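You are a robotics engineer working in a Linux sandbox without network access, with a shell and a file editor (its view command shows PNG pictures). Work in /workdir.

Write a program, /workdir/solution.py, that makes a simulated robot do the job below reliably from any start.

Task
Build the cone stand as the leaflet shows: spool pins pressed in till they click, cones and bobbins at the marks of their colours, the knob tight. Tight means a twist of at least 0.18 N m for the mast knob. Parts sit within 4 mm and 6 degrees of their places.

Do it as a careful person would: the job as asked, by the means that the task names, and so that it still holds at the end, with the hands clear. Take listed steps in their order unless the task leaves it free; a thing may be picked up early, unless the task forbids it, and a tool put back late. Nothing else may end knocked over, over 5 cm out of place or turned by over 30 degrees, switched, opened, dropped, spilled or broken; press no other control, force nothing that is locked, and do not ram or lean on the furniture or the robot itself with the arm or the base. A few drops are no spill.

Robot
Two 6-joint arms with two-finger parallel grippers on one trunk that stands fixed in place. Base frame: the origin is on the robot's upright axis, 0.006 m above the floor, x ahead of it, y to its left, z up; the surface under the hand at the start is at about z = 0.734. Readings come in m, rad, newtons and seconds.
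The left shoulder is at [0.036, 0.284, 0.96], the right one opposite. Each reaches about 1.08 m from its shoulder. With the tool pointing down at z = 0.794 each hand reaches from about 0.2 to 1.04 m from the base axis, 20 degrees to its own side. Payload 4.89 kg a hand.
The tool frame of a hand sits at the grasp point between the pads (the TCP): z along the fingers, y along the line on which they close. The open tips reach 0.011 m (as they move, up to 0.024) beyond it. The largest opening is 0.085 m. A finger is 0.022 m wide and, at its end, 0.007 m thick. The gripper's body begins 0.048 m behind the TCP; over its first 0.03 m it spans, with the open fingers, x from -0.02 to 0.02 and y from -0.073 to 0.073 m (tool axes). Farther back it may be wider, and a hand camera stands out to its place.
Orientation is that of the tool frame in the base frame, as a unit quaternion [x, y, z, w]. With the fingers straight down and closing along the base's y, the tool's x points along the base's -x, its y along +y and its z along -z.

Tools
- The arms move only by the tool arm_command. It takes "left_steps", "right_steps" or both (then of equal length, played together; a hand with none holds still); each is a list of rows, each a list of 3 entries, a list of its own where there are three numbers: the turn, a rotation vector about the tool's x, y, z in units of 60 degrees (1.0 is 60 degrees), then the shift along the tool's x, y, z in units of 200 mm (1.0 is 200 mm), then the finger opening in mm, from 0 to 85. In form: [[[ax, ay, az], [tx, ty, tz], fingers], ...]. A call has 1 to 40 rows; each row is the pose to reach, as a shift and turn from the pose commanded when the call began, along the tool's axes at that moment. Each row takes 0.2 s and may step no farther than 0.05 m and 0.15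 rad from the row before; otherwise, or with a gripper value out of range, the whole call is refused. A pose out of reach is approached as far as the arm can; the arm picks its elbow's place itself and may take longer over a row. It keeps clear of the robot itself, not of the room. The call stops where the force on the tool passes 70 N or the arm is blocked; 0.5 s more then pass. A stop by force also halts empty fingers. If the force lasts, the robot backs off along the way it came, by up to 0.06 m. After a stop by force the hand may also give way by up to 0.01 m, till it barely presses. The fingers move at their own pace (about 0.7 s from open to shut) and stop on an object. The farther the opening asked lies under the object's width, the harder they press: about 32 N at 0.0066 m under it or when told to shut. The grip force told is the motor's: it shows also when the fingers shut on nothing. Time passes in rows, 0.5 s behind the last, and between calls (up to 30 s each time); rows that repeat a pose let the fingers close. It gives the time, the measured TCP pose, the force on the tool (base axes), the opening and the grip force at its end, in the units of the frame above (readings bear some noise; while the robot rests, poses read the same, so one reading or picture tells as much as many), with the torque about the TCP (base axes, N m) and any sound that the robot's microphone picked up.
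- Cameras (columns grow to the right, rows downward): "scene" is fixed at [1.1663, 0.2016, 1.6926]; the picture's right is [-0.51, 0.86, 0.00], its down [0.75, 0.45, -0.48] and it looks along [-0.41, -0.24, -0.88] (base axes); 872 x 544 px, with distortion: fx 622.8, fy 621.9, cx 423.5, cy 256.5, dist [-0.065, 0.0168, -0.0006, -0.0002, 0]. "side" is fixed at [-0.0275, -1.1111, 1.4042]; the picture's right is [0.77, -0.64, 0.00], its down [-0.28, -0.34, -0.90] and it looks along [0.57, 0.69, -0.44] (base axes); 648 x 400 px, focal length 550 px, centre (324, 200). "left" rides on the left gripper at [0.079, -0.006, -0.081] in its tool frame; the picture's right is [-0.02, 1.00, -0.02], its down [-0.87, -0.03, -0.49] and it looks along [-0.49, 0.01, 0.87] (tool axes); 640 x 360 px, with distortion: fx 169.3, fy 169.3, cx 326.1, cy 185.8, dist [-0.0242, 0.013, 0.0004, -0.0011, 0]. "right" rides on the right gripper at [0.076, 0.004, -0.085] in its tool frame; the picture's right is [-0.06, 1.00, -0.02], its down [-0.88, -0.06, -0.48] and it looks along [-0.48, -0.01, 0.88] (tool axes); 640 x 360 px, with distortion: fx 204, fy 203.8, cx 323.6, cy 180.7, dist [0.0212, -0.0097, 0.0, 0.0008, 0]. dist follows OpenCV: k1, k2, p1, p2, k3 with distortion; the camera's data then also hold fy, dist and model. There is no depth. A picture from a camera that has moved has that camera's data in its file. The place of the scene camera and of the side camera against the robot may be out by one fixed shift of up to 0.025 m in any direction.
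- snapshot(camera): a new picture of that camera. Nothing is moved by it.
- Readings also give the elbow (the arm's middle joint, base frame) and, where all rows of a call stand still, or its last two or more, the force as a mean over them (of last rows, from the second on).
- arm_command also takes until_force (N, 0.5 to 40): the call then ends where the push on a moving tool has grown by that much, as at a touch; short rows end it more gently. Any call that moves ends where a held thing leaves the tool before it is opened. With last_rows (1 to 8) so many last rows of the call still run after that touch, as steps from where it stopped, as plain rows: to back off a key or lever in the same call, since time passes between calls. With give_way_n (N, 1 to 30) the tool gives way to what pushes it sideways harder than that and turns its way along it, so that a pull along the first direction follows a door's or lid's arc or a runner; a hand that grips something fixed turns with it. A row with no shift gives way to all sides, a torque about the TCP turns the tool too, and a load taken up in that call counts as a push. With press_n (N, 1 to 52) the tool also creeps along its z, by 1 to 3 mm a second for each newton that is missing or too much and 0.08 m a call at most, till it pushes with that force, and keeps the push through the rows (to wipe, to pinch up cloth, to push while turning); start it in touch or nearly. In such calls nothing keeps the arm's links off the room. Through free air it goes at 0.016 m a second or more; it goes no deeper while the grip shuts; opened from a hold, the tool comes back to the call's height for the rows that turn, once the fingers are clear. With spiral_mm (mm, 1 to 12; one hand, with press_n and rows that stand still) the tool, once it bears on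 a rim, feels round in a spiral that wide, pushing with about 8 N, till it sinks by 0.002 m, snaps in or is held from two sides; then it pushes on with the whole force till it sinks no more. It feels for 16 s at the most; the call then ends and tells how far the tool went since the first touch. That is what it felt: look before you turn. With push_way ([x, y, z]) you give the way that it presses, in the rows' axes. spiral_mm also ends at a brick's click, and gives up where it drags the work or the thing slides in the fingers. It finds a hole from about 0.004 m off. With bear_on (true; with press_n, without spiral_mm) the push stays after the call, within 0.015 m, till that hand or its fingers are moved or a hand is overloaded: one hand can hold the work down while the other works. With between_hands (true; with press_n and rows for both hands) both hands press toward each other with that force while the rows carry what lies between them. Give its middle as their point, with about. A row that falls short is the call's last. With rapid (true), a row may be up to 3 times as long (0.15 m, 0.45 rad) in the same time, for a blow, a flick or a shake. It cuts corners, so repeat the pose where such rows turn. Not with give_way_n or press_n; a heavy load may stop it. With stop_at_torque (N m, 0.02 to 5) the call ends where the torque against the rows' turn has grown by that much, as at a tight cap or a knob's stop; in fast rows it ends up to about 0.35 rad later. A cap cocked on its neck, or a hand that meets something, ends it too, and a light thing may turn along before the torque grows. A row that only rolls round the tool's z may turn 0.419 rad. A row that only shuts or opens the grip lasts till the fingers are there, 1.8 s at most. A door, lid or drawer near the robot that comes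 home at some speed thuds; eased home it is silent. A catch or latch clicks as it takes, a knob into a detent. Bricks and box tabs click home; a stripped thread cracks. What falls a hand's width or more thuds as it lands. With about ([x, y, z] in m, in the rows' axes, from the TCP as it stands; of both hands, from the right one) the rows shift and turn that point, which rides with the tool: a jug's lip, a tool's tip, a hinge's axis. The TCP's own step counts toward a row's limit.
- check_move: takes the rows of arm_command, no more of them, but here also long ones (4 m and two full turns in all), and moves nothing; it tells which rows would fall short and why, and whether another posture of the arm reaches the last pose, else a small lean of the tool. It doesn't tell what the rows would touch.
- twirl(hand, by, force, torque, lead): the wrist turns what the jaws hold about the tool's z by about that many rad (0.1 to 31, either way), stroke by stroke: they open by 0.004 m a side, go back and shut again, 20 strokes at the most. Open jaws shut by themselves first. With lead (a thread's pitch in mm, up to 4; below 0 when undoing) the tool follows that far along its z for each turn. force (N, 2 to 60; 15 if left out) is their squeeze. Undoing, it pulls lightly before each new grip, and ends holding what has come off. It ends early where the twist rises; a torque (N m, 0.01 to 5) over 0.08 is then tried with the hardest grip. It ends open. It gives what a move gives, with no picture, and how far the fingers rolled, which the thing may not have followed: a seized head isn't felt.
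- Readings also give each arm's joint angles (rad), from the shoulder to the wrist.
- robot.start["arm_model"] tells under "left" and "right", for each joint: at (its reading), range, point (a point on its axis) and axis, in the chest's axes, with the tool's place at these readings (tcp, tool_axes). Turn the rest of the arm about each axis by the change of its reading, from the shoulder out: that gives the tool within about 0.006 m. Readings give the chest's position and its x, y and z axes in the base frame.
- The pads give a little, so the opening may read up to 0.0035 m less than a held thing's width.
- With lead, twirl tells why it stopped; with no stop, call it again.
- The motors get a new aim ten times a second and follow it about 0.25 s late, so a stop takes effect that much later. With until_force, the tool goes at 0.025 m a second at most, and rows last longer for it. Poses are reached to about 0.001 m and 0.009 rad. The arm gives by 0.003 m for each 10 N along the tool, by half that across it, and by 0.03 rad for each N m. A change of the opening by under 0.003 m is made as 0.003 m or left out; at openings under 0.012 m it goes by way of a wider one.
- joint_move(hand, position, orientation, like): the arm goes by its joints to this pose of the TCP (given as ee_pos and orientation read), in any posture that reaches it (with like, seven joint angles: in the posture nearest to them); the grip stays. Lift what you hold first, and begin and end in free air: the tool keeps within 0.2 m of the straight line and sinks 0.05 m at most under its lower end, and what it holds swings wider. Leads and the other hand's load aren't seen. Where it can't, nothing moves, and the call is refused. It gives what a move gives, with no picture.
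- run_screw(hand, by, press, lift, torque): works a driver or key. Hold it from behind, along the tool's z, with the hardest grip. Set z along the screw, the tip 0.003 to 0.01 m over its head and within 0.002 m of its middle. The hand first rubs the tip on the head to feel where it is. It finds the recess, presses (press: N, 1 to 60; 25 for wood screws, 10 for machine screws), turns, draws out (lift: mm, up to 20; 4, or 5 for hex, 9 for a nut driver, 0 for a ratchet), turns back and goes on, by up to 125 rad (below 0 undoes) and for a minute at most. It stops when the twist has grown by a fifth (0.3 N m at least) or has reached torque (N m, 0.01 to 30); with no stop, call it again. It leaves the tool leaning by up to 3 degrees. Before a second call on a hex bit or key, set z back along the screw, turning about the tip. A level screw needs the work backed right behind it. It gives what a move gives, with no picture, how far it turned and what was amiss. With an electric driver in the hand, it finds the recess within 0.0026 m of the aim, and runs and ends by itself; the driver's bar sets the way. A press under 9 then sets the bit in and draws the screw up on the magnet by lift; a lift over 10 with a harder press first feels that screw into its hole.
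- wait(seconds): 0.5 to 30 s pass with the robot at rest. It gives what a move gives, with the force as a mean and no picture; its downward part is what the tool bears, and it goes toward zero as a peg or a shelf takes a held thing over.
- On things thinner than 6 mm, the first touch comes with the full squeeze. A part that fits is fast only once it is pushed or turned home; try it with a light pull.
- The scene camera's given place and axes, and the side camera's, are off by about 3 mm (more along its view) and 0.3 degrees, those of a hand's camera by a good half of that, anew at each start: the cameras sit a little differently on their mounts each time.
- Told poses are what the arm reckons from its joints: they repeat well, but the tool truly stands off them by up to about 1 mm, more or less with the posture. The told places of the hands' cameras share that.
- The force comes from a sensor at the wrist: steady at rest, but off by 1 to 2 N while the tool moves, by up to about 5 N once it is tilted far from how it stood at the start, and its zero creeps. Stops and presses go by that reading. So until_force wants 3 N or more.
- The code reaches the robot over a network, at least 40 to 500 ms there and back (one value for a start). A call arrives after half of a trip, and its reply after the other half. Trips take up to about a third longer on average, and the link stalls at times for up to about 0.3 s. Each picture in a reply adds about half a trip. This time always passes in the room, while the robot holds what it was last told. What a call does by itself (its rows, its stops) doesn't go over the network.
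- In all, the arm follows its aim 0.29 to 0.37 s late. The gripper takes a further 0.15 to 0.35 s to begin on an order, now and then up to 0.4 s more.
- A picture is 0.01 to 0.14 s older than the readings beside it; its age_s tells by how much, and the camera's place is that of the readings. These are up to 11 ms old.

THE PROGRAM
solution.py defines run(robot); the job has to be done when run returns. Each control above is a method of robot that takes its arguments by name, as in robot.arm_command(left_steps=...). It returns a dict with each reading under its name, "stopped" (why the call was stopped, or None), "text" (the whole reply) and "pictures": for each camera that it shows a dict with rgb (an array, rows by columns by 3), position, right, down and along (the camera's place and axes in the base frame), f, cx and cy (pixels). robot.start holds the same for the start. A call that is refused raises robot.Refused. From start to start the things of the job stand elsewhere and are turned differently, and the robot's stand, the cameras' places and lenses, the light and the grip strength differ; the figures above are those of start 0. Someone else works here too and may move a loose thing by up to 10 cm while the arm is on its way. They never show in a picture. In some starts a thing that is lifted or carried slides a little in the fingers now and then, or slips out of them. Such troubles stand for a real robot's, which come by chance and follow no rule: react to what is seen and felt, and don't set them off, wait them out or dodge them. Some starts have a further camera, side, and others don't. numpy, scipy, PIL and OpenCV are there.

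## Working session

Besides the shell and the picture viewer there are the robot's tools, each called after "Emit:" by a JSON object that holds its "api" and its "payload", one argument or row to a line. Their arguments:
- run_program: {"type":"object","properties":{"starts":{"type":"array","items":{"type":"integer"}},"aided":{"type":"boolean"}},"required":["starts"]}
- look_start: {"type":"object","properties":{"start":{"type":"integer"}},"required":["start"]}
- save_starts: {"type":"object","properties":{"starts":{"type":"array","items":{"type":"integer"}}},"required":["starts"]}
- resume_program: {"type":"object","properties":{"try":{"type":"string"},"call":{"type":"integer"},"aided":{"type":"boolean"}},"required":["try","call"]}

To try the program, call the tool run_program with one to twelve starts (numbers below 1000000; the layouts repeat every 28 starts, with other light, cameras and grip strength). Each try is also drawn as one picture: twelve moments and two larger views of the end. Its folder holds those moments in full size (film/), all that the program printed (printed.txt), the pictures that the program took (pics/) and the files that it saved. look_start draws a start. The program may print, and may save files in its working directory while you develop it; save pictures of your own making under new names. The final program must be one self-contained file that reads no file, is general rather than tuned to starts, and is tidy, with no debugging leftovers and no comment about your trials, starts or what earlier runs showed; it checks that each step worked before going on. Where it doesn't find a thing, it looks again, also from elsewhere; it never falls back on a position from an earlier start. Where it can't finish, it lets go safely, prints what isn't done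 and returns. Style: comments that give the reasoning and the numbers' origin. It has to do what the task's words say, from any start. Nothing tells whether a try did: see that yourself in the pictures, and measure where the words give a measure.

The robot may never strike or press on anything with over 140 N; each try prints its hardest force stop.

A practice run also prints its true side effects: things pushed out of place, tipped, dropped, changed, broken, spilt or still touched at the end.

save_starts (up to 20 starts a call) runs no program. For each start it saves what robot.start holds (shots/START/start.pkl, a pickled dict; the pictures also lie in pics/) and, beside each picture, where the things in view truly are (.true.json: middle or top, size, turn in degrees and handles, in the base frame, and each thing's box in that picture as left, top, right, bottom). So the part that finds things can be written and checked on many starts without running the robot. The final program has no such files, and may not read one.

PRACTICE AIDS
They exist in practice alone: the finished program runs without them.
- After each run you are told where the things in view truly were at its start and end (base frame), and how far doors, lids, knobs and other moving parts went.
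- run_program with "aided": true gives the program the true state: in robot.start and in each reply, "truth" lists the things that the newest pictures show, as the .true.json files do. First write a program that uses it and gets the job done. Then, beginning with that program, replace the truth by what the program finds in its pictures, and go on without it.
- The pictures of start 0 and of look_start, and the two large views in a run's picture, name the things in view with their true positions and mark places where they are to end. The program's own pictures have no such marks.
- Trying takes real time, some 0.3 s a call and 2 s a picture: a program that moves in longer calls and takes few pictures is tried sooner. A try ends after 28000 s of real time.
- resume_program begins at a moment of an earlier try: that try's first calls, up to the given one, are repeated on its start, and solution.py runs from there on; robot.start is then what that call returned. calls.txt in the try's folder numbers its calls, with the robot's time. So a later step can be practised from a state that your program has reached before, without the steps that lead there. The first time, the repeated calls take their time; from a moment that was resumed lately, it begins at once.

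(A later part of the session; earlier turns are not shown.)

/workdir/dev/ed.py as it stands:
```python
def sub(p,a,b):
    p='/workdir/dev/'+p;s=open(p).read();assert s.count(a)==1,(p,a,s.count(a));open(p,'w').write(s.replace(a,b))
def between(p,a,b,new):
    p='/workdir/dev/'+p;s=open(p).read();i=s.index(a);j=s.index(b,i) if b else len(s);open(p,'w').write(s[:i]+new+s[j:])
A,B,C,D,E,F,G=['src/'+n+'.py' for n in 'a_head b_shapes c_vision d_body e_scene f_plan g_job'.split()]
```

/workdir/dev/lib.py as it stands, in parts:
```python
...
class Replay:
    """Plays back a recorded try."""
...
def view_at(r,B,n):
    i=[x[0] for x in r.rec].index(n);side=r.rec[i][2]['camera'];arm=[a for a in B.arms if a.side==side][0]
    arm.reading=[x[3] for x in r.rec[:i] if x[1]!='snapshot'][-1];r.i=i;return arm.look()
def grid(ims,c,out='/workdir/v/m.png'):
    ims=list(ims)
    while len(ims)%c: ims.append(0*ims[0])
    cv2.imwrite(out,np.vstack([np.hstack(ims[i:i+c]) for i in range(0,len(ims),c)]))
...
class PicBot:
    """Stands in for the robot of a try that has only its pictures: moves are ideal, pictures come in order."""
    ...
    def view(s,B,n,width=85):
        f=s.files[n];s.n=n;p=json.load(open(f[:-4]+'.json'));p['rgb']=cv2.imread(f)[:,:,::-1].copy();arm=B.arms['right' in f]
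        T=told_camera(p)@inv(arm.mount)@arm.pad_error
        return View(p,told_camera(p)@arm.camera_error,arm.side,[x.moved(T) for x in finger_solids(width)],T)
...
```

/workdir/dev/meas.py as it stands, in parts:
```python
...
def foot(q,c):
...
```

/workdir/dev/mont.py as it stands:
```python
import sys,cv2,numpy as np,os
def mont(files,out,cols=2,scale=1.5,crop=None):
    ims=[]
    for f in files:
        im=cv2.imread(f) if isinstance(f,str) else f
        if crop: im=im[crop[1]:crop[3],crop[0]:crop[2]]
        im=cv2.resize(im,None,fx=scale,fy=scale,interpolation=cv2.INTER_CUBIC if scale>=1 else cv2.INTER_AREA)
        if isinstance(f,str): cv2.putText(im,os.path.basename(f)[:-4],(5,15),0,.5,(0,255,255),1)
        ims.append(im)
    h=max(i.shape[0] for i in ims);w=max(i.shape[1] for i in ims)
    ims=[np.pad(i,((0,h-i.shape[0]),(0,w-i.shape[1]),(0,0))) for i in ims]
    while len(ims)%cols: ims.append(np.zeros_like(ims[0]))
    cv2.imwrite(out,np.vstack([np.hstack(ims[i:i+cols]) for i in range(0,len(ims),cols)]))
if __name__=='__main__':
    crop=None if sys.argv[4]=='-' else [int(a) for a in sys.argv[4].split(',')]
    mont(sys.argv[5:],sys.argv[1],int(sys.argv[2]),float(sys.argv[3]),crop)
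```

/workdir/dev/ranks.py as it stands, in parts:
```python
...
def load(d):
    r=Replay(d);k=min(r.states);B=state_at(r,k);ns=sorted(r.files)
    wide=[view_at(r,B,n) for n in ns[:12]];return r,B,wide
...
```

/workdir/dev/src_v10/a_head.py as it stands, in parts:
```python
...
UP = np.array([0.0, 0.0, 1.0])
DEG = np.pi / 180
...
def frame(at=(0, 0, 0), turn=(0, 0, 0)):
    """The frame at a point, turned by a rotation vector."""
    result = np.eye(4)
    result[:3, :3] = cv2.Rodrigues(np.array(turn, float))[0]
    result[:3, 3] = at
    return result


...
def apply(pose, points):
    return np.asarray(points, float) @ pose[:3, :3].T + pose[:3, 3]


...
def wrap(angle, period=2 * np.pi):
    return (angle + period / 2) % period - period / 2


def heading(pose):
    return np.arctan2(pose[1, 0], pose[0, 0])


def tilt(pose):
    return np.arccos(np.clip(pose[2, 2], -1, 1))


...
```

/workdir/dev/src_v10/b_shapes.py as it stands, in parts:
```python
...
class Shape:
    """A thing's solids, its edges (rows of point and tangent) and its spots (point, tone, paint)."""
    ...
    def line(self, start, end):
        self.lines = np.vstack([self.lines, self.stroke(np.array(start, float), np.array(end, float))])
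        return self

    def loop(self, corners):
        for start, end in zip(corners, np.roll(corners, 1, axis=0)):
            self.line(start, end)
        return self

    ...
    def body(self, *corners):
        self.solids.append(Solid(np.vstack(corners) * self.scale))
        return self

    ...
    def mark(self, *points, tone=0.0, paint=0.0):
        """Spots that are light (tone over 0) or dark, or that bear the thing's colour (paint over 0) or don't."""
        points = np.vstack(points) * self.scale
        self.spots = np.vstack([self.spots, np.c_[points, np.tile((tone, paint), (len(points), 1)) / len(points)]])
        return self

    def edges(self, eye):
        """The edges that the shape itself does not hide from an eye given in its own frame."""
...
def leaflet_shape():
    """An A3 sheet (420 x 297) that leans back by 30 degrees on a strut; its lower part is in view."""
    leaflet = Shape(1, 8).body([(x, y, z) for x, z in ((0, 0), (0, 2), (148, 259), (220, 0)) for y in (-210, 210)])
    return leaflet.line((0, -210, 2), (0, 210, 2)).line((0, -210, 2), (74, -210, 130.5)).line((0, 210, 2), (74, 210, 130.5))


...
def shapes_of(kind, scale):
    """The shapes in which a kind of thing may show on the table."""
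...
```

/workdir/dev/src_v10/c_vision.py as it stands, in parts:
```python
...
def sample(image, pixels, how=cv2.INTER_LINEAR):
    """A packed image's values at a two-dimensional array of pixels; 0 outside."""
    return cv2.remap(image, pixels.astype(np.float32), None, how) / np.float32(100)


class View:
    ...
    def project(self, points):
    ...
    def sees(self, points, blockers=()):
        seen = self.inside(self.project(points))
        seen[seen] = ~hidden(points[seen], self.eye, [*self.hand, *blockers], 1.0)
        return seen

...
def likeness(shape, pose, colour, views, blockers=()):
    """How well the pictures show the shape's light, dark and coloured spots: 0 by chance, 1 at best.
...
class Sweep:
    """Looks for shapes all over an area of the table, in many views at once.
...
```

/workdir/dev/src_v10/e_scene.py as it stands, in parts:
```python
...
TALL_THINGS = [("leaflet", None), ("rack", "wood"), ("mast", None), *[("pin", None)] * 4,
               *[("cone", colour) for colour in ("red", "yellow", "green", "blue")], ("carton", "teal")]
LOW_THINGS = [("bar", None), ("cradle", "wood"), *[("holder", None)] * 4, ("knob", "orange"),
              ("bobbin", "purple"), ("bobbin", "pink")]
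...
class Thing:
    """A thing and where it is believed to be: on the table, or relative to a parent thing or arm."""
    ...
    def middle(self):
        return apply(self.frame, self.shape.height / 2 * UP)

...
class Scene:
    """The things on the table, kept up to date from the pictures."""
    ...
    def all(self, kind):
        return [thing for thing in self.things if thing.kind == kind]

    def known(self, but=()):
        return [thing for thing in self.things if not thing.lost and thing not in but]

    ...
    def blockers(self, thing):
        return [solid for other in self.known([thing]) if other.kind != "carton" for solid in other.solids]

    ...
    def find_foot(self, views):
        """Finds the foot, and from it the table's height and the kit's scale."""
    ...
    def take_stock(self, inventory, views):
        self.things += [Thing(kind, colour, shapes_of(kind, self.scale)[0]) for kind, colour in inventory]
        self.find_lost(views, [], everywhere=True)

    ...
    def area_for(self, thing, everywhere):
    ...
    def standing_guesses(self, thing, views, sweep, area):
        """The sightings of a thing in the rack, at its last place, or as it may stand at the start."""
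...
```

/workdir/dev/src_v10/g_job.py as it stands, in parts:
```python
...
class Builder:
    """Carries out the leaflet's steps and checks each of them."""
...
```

Emit:
{"api": "save_starts", "payload": {
  "starts": [201,202,203,204,205,206,207,208,209,210,211,212,213,214,215,216,217,218,219]
}}

```text
shots/201: start.pkl, pics/000_scene.true.json, pics/000_right.true.json, pics/000_left.true.json, pics/000_side.true.json
shots/202: start.pkl, pics/000_scene.true.json, pics/000_right.true.json, pics/000_left.true.json, pics/000_side.true.json
shots/203: start.pkl, pics/000_scene.true.json, pics/000_right.true.json, pics/000_left.true.json, pics/000_side.true.json
shots/204: start.pkl, pics/000_scene.true.json, pics/000_right.true.json, pics/000_left.true.json, pics/000_side.true.json
shots/205: start.pkl, pics/000_scene.true.json, pics/000_right.true.json, pics/000_left.true.json, pics/000_side.true.json
shots/206: start.pkl, pics/000_scene.true.json, pics/000_right.true.json, pics/000_left.true.json, pics/000_side.true.json
shots/207: start.pkl, pics/000_scene.true.json, pics/000_right.true.json, pics/000_left.true.json, pics/000_side.true.json
shots/208: start.pkl, pics/000_scene.true.json, pics/000_right.true.json, pics/000_left.true.json, pics/000_side.true.json
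shots/209: start.pkl, pics/000_scene.true.json, pics/000_right.true.json, pics/000_left.true.json, pics/000_side.true.json
shots/210: start.pkl, pics/000_scene.true.json, pics/000_right.true.json, pics/000_left.true.json, pics/000_side.true.json
shots/211: start.pkl, pics/000_scene.true.json, pics/000_right.true.json, pics/000_left.true.json, pics/000_side.true.json
shots/212: start.pkl, pics/000_scene.true.json, pics/000_right.true.json, pics/000_left.true.json, pics/000_side.true.json
shots/213: start.pkl, pics/000_scene.true.json, pics/000_right.true.json, pics/000_left.true.json, pics/000_side.true.json
shots/214: start.pkl, pics/000_scene.true.json, pics/000_right.true.json, pics/000_left.true.json, pics/000_side.true.json
shots/215: start.pkl, pics/000_scene.true.json, pics/000_right.true.json, pics/000_left.true.json, pics/000_side.true.json
shots/216: start.pkl, pics/000_scene.true.json, pics/000_right.true.json, pics/000_left.true.json, pics/000_side.true.json
shots/217: start.pkl, pics/000_scene.true.json, pics/000_right.true.json, pics/000_left.true.json, pics/000_side.true.json
shots/218: start.pkl, pics/000_scene.true.json, pics/000_right.true.json, pics/000_left.true.json, pics/000_side.true.json
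shots/219: start.pkl, pics/000_scene.true.json, pics/000_right.true.json, pics/000_left.true.json, pics/000_side.true.json
```

Emit:
{"api": "save_starts", "payload": {
  "starts": [221,222,223,224,225,226,228,229,230,231,233,234,235,237]
}}

```text
shots/221: start.pkl, pics/000_scene.true.json, pics/000_right.true.json, pics/000_left.true.json, pics/000_side.true.json
shots/222: start.pkl, pics/000_scene.true.json, pics/000_right.true.json, pics/000_left.true.json, pics/000_side.true.json
shots/223: start.pkl, pics/000_scene.true.json, pics/000_right.true.json, pics/000_left.true.json, pics/000_side.true.json
shots/224: start.pkl, pics/000_scene.true.json, pics/000_right.true.json, pics/000_left.true.json, pics/000_side.true.json
shots/225: start.pkl, pics/000_scene.true.json, pics/000_right.true.json, pics/000_left.true.json, pics/000_side.true.json
shots/226: start.pkl, pics/000_scene.true.json, pics/000_right.true.json, pics/000_left.true.json, pics/000_side.true.json
shots/228: start.pkl, pics/000_scene.true.json, pics/000_right.true.json, pics/000_left.true.json, pics/000_side.true.json
shots/229: start.pkl, pics/000_scene.true.json, pics/000_right.true.json, pics/000_left.true.json, pics/000_side.true.json
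shots/230: start.pkl, pics/000_scene.true.json, pics/000_right.true.json, pics/000_left.true.json, pics/000_side.true.json
shots/231: start.pkl, pics/000_scene.true.json, pics/000_right.true.json, pics/000_left.true.json, pics/000_side.true.json
shots/233: start.pkl, pics/000_scene.true.json, pics/000_right.true.json, pics/000_left.true.json, pics/000_side.true.json
shots/234: start.pkl, pics/000_scene.true.json, pics/000_right.true.json, pics/000_left.true.json, pics/000_side.true.json
shots/235: start.pkl, pics/000_scene.true.json, pics/000_right.true.json, pics/000_left.true.json, pics/000_side.true.json
shots/237: start.pkl, pics/000_scene.true.json, pics/000_right.true.json, pics/000_left.true.json, pics/000_side.true.json
```

```bash
cd /workdir; export OMP_NUM_THREADS=1; cat >> dev/lib.py <<'E'
def all_surveys():
    runs={}
    for d in sorted(os.listdir('/workdir/runs')):
        k=int(d[:3])
        if k>=13 and k not in (21,27,28,29,30) and (os.path.exists(f'/workdir/runs/{d}/rec.pkl') or os.path.exists('/workdir/shots/'+d.split('start')[1])): runs[d.split('start')[1]]=d
    return sorted(runs.values())
def first_views(run):
    if os.path.exists(f'/workdir/runs/{run}/rec.pkl'):
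        r=Replay(run);B=Builder(r);return B,[view_at(r,B,n) for n in sorted(r.files)[:12]]
    r=PicBot(run);B=Builder(r);return B,[r.view(B,n) for n in sorted(r.files)[:12]]
def with_foot(run):
    B,V=first_views(run);S=B.scene;f=f'/workdir/runs/{run}/foot.pkl'
    if not os.path.exists(f): S.find_foot(V);pickle.dump((S.scale,S.foot.frame),open(f,'wb'))
    S.scale,P=pickle.load(open(f,'rb'));S.table=P[2,3];S.foot=Thing('foot',None,shapes_of('foot',S.scale)[0]);S.foot.frame,S.foot.lost=P,False;S.things=[S.foot]
    return S,V
E
cat > dev/leafs.py <<'E'
import warnings;warnings.simplefilter('ignore')
exec(open('/workdir/dev/lib.py').read())
for run in all_surveys()[int(sys.argv[1])::2]:
    S,V=with_foot(run);S.things+=[Thing(k,c,shapes_of(k,S.scale)[0]) for k,c in TALL_THINGS];t=S.things[1]
    G=sorted(S.standing_guesses(t,V,Sweep(V),S.area_for(t,True)),key=lambda s:-s.merit);out=[]
    for g in G:
        if all(norm(g.frame[:2,3]-o.frame[:2,3])>25 for o in out):out.append(g)
    pickle.dump([(g.merit,g.frame) for g in out],open(f'/workdir/runs/{run}/leaf.pkl','wb'))
    print(run[9:],*['%.2f@%d,%d,%d'%(g.merit,*(g.frame-S.foot.frame)[:2,3],heading(g.frame)/DEG) for g in out[:3]],flush=True)
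E
(python dev/leafs.py 0 > /tmp/l0 2>&1 & python dev/leafs.py 1 > /tmp/l1 2>&1; wait); cat /tmp/l0 /tmp/l1 | sort -n | tr '\n' ';'
```

```text
Still running in the background as job /tmp/bash_jobs.1000/751072564ccf (pid 17309).
```

```bash
cd /workdir; wc -l /tmp/l0 /tmp/l1; top -bn1 | head -12 | tail -6; cat /tmp/l0 /tmp/l1 | sort -n | tr '\n' ';'
```

```text
  56 /tmp/l0
  56 /tmp/l1
 112 total
  PID USER      PR  NI    VIRT    RES    SHR S  %CPU  %MEM     TIME+ COMMAND
17315 agent     20   0  791492 410160  60536 R  96.9  10.1  19:41.01 python3.13
17316 agent     20   0  809576 428216  60532 R  96.9  10.5  19:41.35 python3.13
    1 root      10 -10   67836  14860  10060 S   0.0   0.4   8:32.05 process_a+
    2 root      20   0       0      0      0 S   0.0   0.0   0:00.03 kthreadd
    3 root      20   0       0      0      0 S   0.0   0.0   0:00.00 pool_work+
65 1.01@203,-81,-2 0.83@205,-44,-2 0.72@-273,369,1;66 0.92@189,29,-5 0.72@-274,-58,-5 0.72@-294,-259,-5;67 0.91@139,34,-9 0.74@146,70,-9 0.69@-252,486,-3;68 0.87@206,64,-4 0.69@-237,469,-4 0.69@210,99,-4;69 0.90@191,121,4 0.66@189,155,4 0.65@-258,466,0;70 0.89@177,-19,-8 0.72@184,16,-8 0.71@-313,-324,-5;71 1.09@162,49,0 0.86@163,86,0 0.76@163,114,0;72 0.84@214,25,0 0.72@-257,-102,0 0.71@-257,-37,0;73 0.93@183,43,-2 0.79@414,-420,-1 0.77@432,476,0;74 1.02@212,12,1 0.87@211,45,1 0.84@462,-455,1;75 0.88@131,-110,9 0.69@-339,-444,-3 0.68@-289,298,-3;76 1.02@174,27,-10 0.80@181,63,-10 0.74@163,-36,-10;77 0.91@202,-5,0 0.71@202,31,0 0.69@441,460,-2;78 0.91@212,15,0 0.76@212,52,0 0.76@427,-451,-4;79 0.99@254,78,0 0.79@254,115,0 0.72@255,41,0;80 1.03@180,-53,0 0.81@181,-16,0 0.75@181,-90,0;83 0.98@125,-113,11 0.77@118,-78,11 0.75@379,327,3;94 0.88@189,28,-5 0.71@192,64,-5 0.69@-259,98,-5;101 0.96@183,45,-2 0.73@177,-67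,-3 0.73@180,0,-3;103 1.00@133,-111,9 0.78@127,-75,9 0.67@140,-154,9;105 0.96@202,-6,0 0.76@202,29,0 0.74@-279,-86,-2;107 0.88@256,78,0 0.77@255,113,0 0.75@-193,333,-1;109 0.96@227,23,-1 0.87@419,-397,-1 0.80@416,-499,-1;110 1.03@236,-77,7 0.82@231,-40,7 0.74@241,-111,7;113 0.91@183,20,7 0.74@455,-414,6 0.73@349,497,6;115 0.89@153,58,0 0.66@-236,-478,6 0.63@155,-2,0;117 0.95@275,-89,3 0.79@275,-56,3 0.75@488,336,0;119 0.95@210,-19,8 0.76@204,16,8 0.72@215,-57,8;120 0.94@197,-58,2 0.72@195,-22,2 0.69@405,-485,-4;121 0.85@204,-81,-2 0.75@-276,444,1 0.75@-264,-118,1;122 0.82@188,30,-5 0.68@-222,444,-5 0.68@-218,483,-5;123 0.85@139,34,-9 0.75@-264,298,-3 0.74@-259,368,-3;124 0.81@209,65,-3 0.74@-266,62,-4 0.73@-262,114,-4;125 0.93@190,123,4 0.72@-249,-118,1 0.72@-244,-325,1;126 0.89@178,-20,-8 0.73@-269,144,-5 0.72@-264,191,-5;127 1.04@162,49,0 0.85@163,86,0 0.73@164,113,0;128 0.94@215,19,-1 0.77@215,56,-1 0.74@-253,414,0;129 0.95@183,44,-2 0.81@440,-431,-1 0.80@418,-414,-1;130 0.82@216,9,1 0.70@-252,458,1 0.70@-253,498,1;132 0.87@171,28,-10 0.67@-202,464,-5 0.67@-207,424,-5;133 0.81@203,-6,0 0.74@394,-476,-3 0.70@-257,358,-2;134 1.03@212,14,0 0.86@212,51,0 0.78@211,-28,0;135 0.92@258,79,0 0.73@258,113,0 0.65@259,14,0;136 0.97@180,-54,0 0.78@181,-17,0 0.75@180,-84,0;137 0.98@226,25,-1 0.90@418,-402,-1 0.88@415,-501,-1;138 0.81@237,-76,7 0.78@506,-503,3 0.76@-208,-270,3;158 0.90@212,9,1 0.72@211,45,1 0.70@-245,169,1;159 0.78@126,-112,9 0.59@-324,-233,-3 0.56@-343,-510,-3;160 0.73@168,28,-10 0.72@-206,435,-5 0.71@-210,403,-5;161 0.98@202,-6,0 0.77@202,29,0 0.76@402,-372,-2;162 1.04@211,15,0 0.85@212,50,0 0.73@212,-18,0;163 0.95@255,77,0 0.76@255,114,0 0.76@-189,497,-1;164 0.97@181,-55,0 0.78@181,-17,0 0.70@180,-103,0;165 0.88@225,26,-1 0.82@413,-501,-1 0.81@415,-399,-1;166 1.05@236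,-75,7 0.85@231,-40,7 0.77@243,-130,7;167 0.96@126,-112,11 0.78@120,-80,11 0.74@-322,421,2;168 0.92@191,4,-11 0.74@-232,103,-4 0.74@-228,152,-4;169 1.01@183,21,7 0.81@179,51,7 0.74@188,-20,7;170 0.93@241,63,0 0.75@241,100,0 0.69@485,-412,2;171 0.91@155,57,0 0.74@154,93,0 0.68@155,19,0;172 1.03@163,-150,4 0.79@161,-113,4 0.68@155,-40,4;173 0.96@278,-87,3 0.83@276,-58,3 0.77@-210,86,0;174 0.97@170,89,-8 0.84@137,-120,-9 0.82@455,465,-1;175 0.94@209,-17,8 0.75@205,14,8 0.70@216,-60,8;176 0.87@195,-58,2 0.70@468,291,-4 0.69@193,-22,2;177 0.98@204,-83,-2 0.82@437,-564,0 0.80@436,-510,0;178 0.80@188,30,-5 0.60@383,-424,-5 0.60@409,-429,-5;179 0.87@137,34,-9 0.73@-250,520,-3 0.72@145,70,-9;180 0.77@205,64,-4 0.66@-234,495,-4 0.64@-244,364,-4;181 0.90@191,122,4 0.82@448,-304,1 0.74@449,-330,1;182 1.07@178,-20,-9 0.86@184,14,-9 0.75@170,-72,-9;183 0.84@156,51,0 0.72@396,443,2 0.72@395,501,1;184 0.96@212,23,0 0.77@214,60,-1 0.74@433,-427,0;185 0.96@181,44,-2 0.75@416,-414,-1 0.72@-278,-377,-1;186 0.87@213,10,1 0.70@212,47,1 0.62@-251,455,1;187 0.90@132,-110,9 0.75@-333,-356,-3 0.73@-325,-233,-3;188 0.88@175,27,-10 0.73@183,61,-10 0.70@-299,-463,-5;189 0.96@201,-6,0 0.75@201,30,0 0.68@203,-76,0;190 0.98@211,15,0 0.81@213,50,0 0.78@-216,463,-5;191 0.95@255,78,0 0.77@255,114,0 0.74@511,-421,-1;192 0.82@181,-55,0 0.67@-277,-401,0 0.67@-277,-430,0;193 0.86@225,24,-1 0.69@227,60,-1 0.67@421,-399,-1;194 0.98@236,-76,7 0.85@531,-505,3 0.80@232,-40,7;195 0.97@125,-112,11 0.74@118,-77,11 0.62@102,0,12;196 0.75@193,3,-11 0.74@-203,461,-4 0.74@-215,322,-4;197 0.90@182,19,6 0.69@-242,-457,6 0.69@-245,-425,6;198 1.02@239,64,0 0.80@240,100,0 0.79@515,-409,2;199 0.95@154,58,0 0.74@445,-317,7 0.74@154,93,0;200 0.90@161,-149,4 0.67@159,-113,4 0.64@-262,-296,-2;201 0.84@498,-395,0 0.83@269,-90,3 0.83@498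,-454,0;202 0.96@170,87,-8 0.87@137,-119,-9 0.83@133,-144,-9;203 1.03@208,-18,8 0.79@203,18,8 0.73@214,-55,8;204 0.87@197,-57,2 0.79@-244,137,-4 0.79@-248,81,-4;205 1.00@203,-82,-2 0.79@206,-48,-3 0.74@202,-119,-2;206 0.95@188,30,-5 0.72@192,65,-5 0.71@386,-416,-5;207 1.00@139,34,-9 0.79@145,69,-9 0.73@130,-19,-9;208 0.79@207,65,-4 0.77@-295,-319,-4 0.73@-291,-255,-4;209 0.97@190,122,4 0.72@447,-304,1 0.72@-243,-369,1;210 0.97@179,-19,-8 0.78@185,15,-8 0.77@-261,232,-5;211 0.96@163,50,0 0.78@164,83,0 0.72@512,23,0;212 1.05@212,23,0 0.83@213,60,-1 0.74@212,-21,0;213 0.87@182,45,-2 0.75@-266,218,-1 0.74@-262,432,-1;214 0.90@213,9,1 0.73@213,45,1 0.72@-244,166,1;215 1.03@132,-109,9 0.80@126,-73,9 0.72@139,-149,9;216 0.91@175,26,-10 0.73@182,61,-10 0.68@-209,390,-5;217 0.90@203,-6,0 0.76@-263,245,-2 0.76@-259,325,-2;218 0.99@211,16,0 0.83@213,50,0 0.73@401,-462,-4;219 0.99@255,78,0 0.79@255,114,0 0.73@-198,35,-1;220 1.01@181,-53,0 0.84@182,-17,0 0.70@182,-98,0;221 1.01@226,25,-1 0.80@227,62,-1 0.73@416,-399,-1;222 0.98@237,-76,7 0.78@232,-39,7 0.72@246,-138,7;223 1.02@125,-111,11 0.76@118,-76,11 0.72@-322,422,2;
```

```bash
cd /workdir; export OMP_NUM_THREADS=1; sleep 150; cat /tmp/l0 /tmp/l1 | sort -n | tail -14 | tr '\n' ';'; grep -n "def tint" -A22 dev/src/c_vision.py | cut -d- -f2-; sed -n 131,143p dev/src/b_shapes.py; cat > /tmp/a.py <<'E'
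import warnings;warnings.simplefilter('ignore')
exec(open('/workdir/dev/lib.py').read())
ims=[];acc=0;cnt=0
s_,y_=np.mgrid[296:-1:-1,210:-210:-1];P=np.dstack([s_*.5,y_,2+s_*.866]).astype(float)
for run in all_surveys()[::9]+['031_start236','024_start201']:
    S,V=with_foot(run);L=[f for m,f in pickle.load(open(f'/workdir/runs/{run}/leaf.pkl','rb')) if 100<f[0,3]-S.foot.frame[0,3]<300]
    if not L: print(run,'none');continue
    W=apply(L[0],P);a=0;c=0;tn=0
    for v in V:
        u=v.project(W);ok=v.sees(W.reshape(-1,3)).reshape(W.shape[:2]);a=a+cv2.remap(v.rgb[:,:,::-1].copy(),u.astype(np.float32),None,1)*ok[...,None].astype(float);c=c+ok;tn=tn+sample(v.tint,u)[...,0]*ok
    im=(255*(a/np.maximum(c,1)[...,None]/255)**.7).astype(np.uint8);cv2.putText(im,run[9:],(4,20),0,.6,(0,0,255),2);ims.append(im);acc=acc+tn;cnt=cnt+c
m=acc/np.maximum(cnt,1);np.save('/tmp/leaf.npy',m)
big=cv2.resize(np.clip(150+90*m,0,255).astype(np.uint8),None,fx=2,fy=2);big=cv2.cvtColor(big,8)
for y in range(-200,201,50):cv2.putText(big,str(y),(2*(210-y)-10,590),0,.4,(0,0,255));cv2.line(big,(2*(210-y),570),(2*(210-y),578),(0,0,255))
for s in range(0,297,25):cv2.putText(big,'-%d'%s,(0,2*(296-s)+4),0,.4,(0,0,255))
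cv2.imwrite('/workdir/v/m.png',np.hstack([big,np.vstack(ims[:2]),np.vstack(ims[-2:])]))
E
python /tmp/a.py
```

```text
224 1.00@192,5,-11 0.79@199,39,-11 0.71@186,-27,-11;225 1.02@183,19,6 0.84@179,55,6 0.80@371,516,5;226 0.86@483,-367,3 0.86@484,-396,3 0.85@487,-456,3;227 0.83@155,56,0 0.76@-296,44,6 0.75@-300,78,6;228 0.98@164,-150,4 0.77@161,-112,4 0.73@158,-71,4;229 1.08@277,-90,3 0.87@274,-53,3 0.75@280,-132,3;230 1.00@171,86,-9 0.86@177,121,-8 0.84@137,-121,-9;231 0.94@209,-19,8 0.74@204,18,8 0.67@218,-76,8;232 0.92@197,-58,2 0.72@195,-21,2 0.69@-225,370,-4;233 0.92@205,-82,-2 0.78@207,-47,-3 0.77@-274,369,1;234 0.91@188,31,-5 0.72@-226,408,-5 0.69@-230,367,-5;235 0.98@139,34,-9 0.78@145,69,-9 0.73@133,-3,-9;236 0.77@-294,-304,-4 0.76@-290,-257,-4 0.76@-298,-360,-4;237 1.00@190,121,4 0.73@187,159,4 0.70@193,94,4;97:    def tint(self):
        """Per pixel: how light it is against its surroundings (-1 to 1), and its colour as a 2-D vector."""
        light = np.log(self.smooth / np.float32(100) + 12)
        red, green, blue = np.moveaxis(light - np.median(light[::4, ::4][self.clear_of_hand[::4, ::4] > 0], 0), -1, 0)
        around = cv2.resize(ndimage.median_filter(light[4::8, 4::8].mean(-1), 9), tuple(self.size))
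        return packed(np.dstack([np.tanh(2 * (light.mean(-1) - around)), red - (green + blue) / 2, 0.866 * (green - blue)]))

    @cached_property
    def clear_of_hand(self):
        mask = np.ones(self.rgb.shape[:2], np.uint8)
        for solid in self.hand:
            ahead = solid.corners[(solid.corners - self.eye) @ self.camera[:3, 2] > 10]
            if len(ahead) > 2:
                cv2.fillConvexPoly(mask, cv2.convexHull(self.project(ahead).astype(np.int32)), 0)
        return cv2.erode(mask, np.ones((9, 9), np.uint8))


def painted(tint, colour):
    """How well tints show a colour, 0 to 1.

    Hues scatter by some 10 degrees and greys stay under a length of 0.12. Pink fades to a pale lilac in bright light.
    """
    scatter, faint = (28, 0.14) if colour == "pink" else (17, 0.2)
def foot_shape(scale):
    foot = Shape(scale, 4)
    rounded = [circle(18, z, at[:2], 16) for at in oblong(137, 54.5, 0) for z in (0, PLATE_TOP - 1)]
    foot.body(*rounded).body(oblong(140, 70, 0), oblong(140, 70, PLATE_TOP))
    for side in (-1, 1):
        foot.line((-135, 72.5 * side, 13), (135, 72.5 * side, 13)).line((155 * side, -53, 13), (155 * side, 53, 13))
    for boss, dot in zip(BOSSES, DOTS):
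        foot.drum((16, PLATE_TOP), (16, BOSS_TOP), boss).ring(16, PLATE_TOP, boss).ring(16, BOSS_TOP, boss)
        foot.ring(4.3, BOSS_TOP, boss).ring(7, 14.3, dot)
    for peg in PEGS:
        foot.drum((2.5, PLATE_TOP), (2.5, 35), peg).ring(10.8, 14.3, peg).ring(14, 14.3, peg)
    return foot.block(14.3, 10.3, PLATE_TOP, SOCKET_TOP, SOCKET).loop(oblong(9.3, 5.3, SOCKET_TOP, SOCKET))
```

View /workdir/v/m.png

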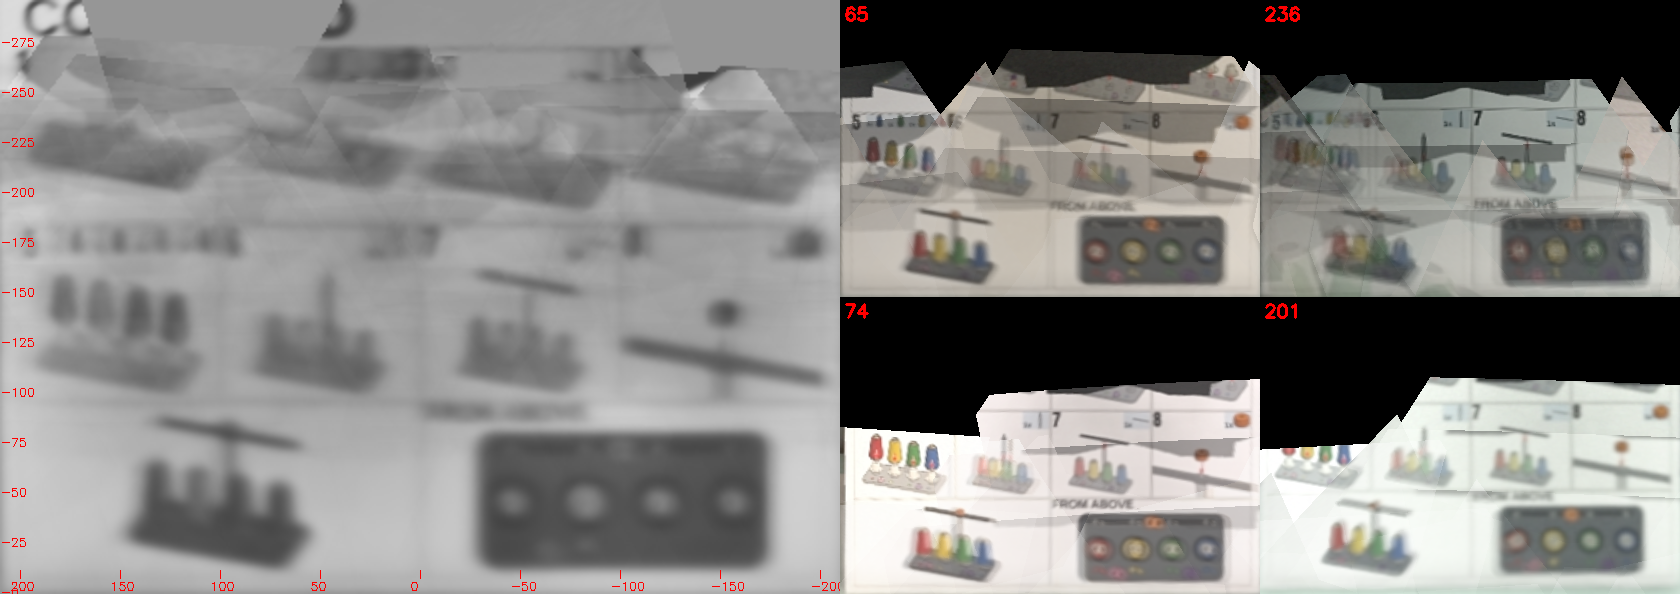

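```bash
cd /workdir; export OMP_NUM_THREADS=1; python - <<'E'
import sys;sys.path.insert(0,'dev')
from ed import *
between(B,'def leaflet_shape','def carton_shape','''def leaflet_shape():
    """An A3 sheet (420 x 297) that leans back by 30 degrees on a strut; its lower part is in view.

    The two dark pictures of its lowest row tell it from the table's long edges.
    """
    def face(columns, rows):
        return np.array([(0.5 * up, y, 2 + 0.868 * up) for y in columns for up in rows])

    leaflet = Shape(1, 8).body([(x, y, z) for x, z in ((0, 0), (0, 2), (148, 259), (220, 0)) for y in (-210, 210)])
    leaflet.line(*face((-210, 210), [0])).line(*face([-210], (0, 148))).line(*face([210], (0, 148)))
    leaflet.loop(face((-173, -30), (12, 79))[[0, 1, 3, 2]])
    leaflet.mark(face(range(-160, -39, 20), (20, 66)), face(range(70, 131, 10), [28]), tone=-1)
    return leaflet.mark(face((-190, -10, 30, 165, 190), (20, 28, 66)), tone=1)


''')
E
cat > dev/surveys.py <<'E'
import warnings;warnings.simplefilter('ignore')
exec(open('/workdir/dev/lib.py').read())
G={};_sg=Scene.standing_guesses
def sg(s,t,*a): G[t]=list(_sg(s,t,*a));return G[t]
Scene.standing_guesses=sg
for run in all_surveys()[::-1][int(sys.argv[1])::2] if len(sys.argv[1])==1 else sys.argv[1:]:
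    G.clear();S,V=with_foot(run);S.take_stock(TALL_THINGS,V);S.take_stock(LOW_THINGS,V);rows=[]
    for t in S.things[1:]:
        if t.lost: rows.append((str(t),0,0,0,0,None));continue
        def same(g,o): return norm(apply(g.frame,g.shape.height/2*UP)[:2]-o.middle[:2])<12 and (t.kind!='rack' or abs(wrap(heading(g.frame)-heading(o.frame)))<1)
        best=max([g.merit for g in G[t] if same(g,t)],default=0)
        rival=max([g.merit for g in G[t] if not any(same(g,o) for o in S.known() if str(o)==str(t))],default=0)
        rows.append((str(t),best,rival,tilt(t.frame)/DEG,likeness(t.shape,t.frame,t.colour,V,S.blockers(t)),t.frame))
    pickle.dump(rows,open(f'/workdir/runs/{run}/stock.pkl','wb'))
    print(run[9:],'leaf %.2f/%.2f/%.2f'%(rows[0][1],rows[0][2],rows[0][4]),*['%s %.2f/%.2f t%d'%x[:4] for x in rows if x[0] not in('pin','carton') and (x[1]<.62 or x[1]-x[2]<.1 or x[3]>10)],flush=True)
E
time (python dev/surveys.py 031_start236 024_start201 & python dev/surveys.py 026_start226 018_start160; wait)
```

```text
226 leaf 0.92/0.00/0.46 cradle 0.72/0.67 t0
160 leaf 0.80/0.00/0.57 cradle 0.69/0.68 t0
236 leaf 0.86/0.00/0.67 holder 0.00/0.00 t2 holder 0.00/0.00 t0
201 leaf 0.89/0.00/0.53 holder 0.00/0.00 t91 holder 0.00/0.00 t0
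real	4m12.789s
user	6m34.309s
sys	0m4.840s
```

```bash
cd /workdir; ls; ls dev dev/src; cat dev/surveys.py; cat dev/build.sh
```

```text
dev
pics
runs
shots
solution.py
start0
v
dev:
at.py
base.py
build.sh
calls.py
collect1.py
crops.py
drops.pkl
drops.py
dry.py
ed.py
endcheck.py
endpics.py
fallen.py
fallplan.py
feas.py
handm.py
kin.py
knob.py
leaf.py
leafs.py
lg
lib.py
m1.py
m2.py
meas.py
meas2.py
merits.py
mkresume.py
mkscenes.py
mksurvey.py
mont.py
pics.py
plantest.py
probe.py
ranks.py
resume.pkl
scenes
seated.py
sec
slips.py
sm
solution_v9_final.py
src
src_v1
src_v10
src_v2
src_v3
src_v4
src_v5
src_v6
src_v7
src_v8
src_v9
surveys.py
topview.py
vis.py
wrap.py
x_drop.py
x_mischief.py
x_resume.py
x_thumb.py

dev/src:
a_head.py
b_shapes.py
c_vision.py
d_body.py
e_scene.py
f_plan.py
g_job.py
import warnings;warnings.simplefilter('ignore')
exec(open('/workdir/dev/lib.py').read())
G={};_sg=Scene.standing_guesses
def sg(s,t,*a): G[t]=list(_sg(s,t,*a));return G[t]
Scene.standing_guesses=sg
for run in all_surveys()[::-1][int(sys.argv[1])::2] if len(sys.argv[1])==1 else sys.argv[1:]:
    G.clear();S,V=with_foot(run);S.take_stock(TALL_THINGS,V);S.take_stock(LOW_THINGS,V);rows=[]
    for t in S.things[1:]:
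        if t.lost: rows.append((str(t),0,0,0,0,None));continue
        def same(g,o): return norm(apply(g.frame,g.shape.height/2*UP)[:2]-o.middle[:2])<12 and (t.kind!='rack' or abs(wrap(heading(g.frame)-heading(o.frame)))<1)
        best=max([g.merit for g in G[t] if same(g,t)],default=0)
        rival=max([g.merit for g in G[t] if not any(same(g,o) for o in S.known() if str(o)==str(t))],default=0)
        rows.append((str(t),best,rival,tilt(t.frame)/DEG,likeness(t.shape,t.frame,t.colour,V,S.blockers(t)),t.frame))
    pickle.dump(rows,open(f'/workdir/runs/{run}/stock.pkl','wb'))
    print(run[9:],'leaf %.2f/%.2f/%.2f'%(rows[0][1],rows[0][2],rows[0][4]),*['%s %.2f/%.2f t%d'%x[:4] for x in rows if x[0] not in('pin','carton') and (x[1]<.62 or x[1]-x[2]<.1 or x[3]>10)],flush=True)
#!/bin/bash
# build.sh [final | extra files...]
cd /workdir
if [ "$1" = final ]; then cat dev/src/*.py > solution.py; else cat dev/src/*.py dev/wrap.py "$@" > solution.py; fi
python -c "import solution" && wc -l solution.py
```

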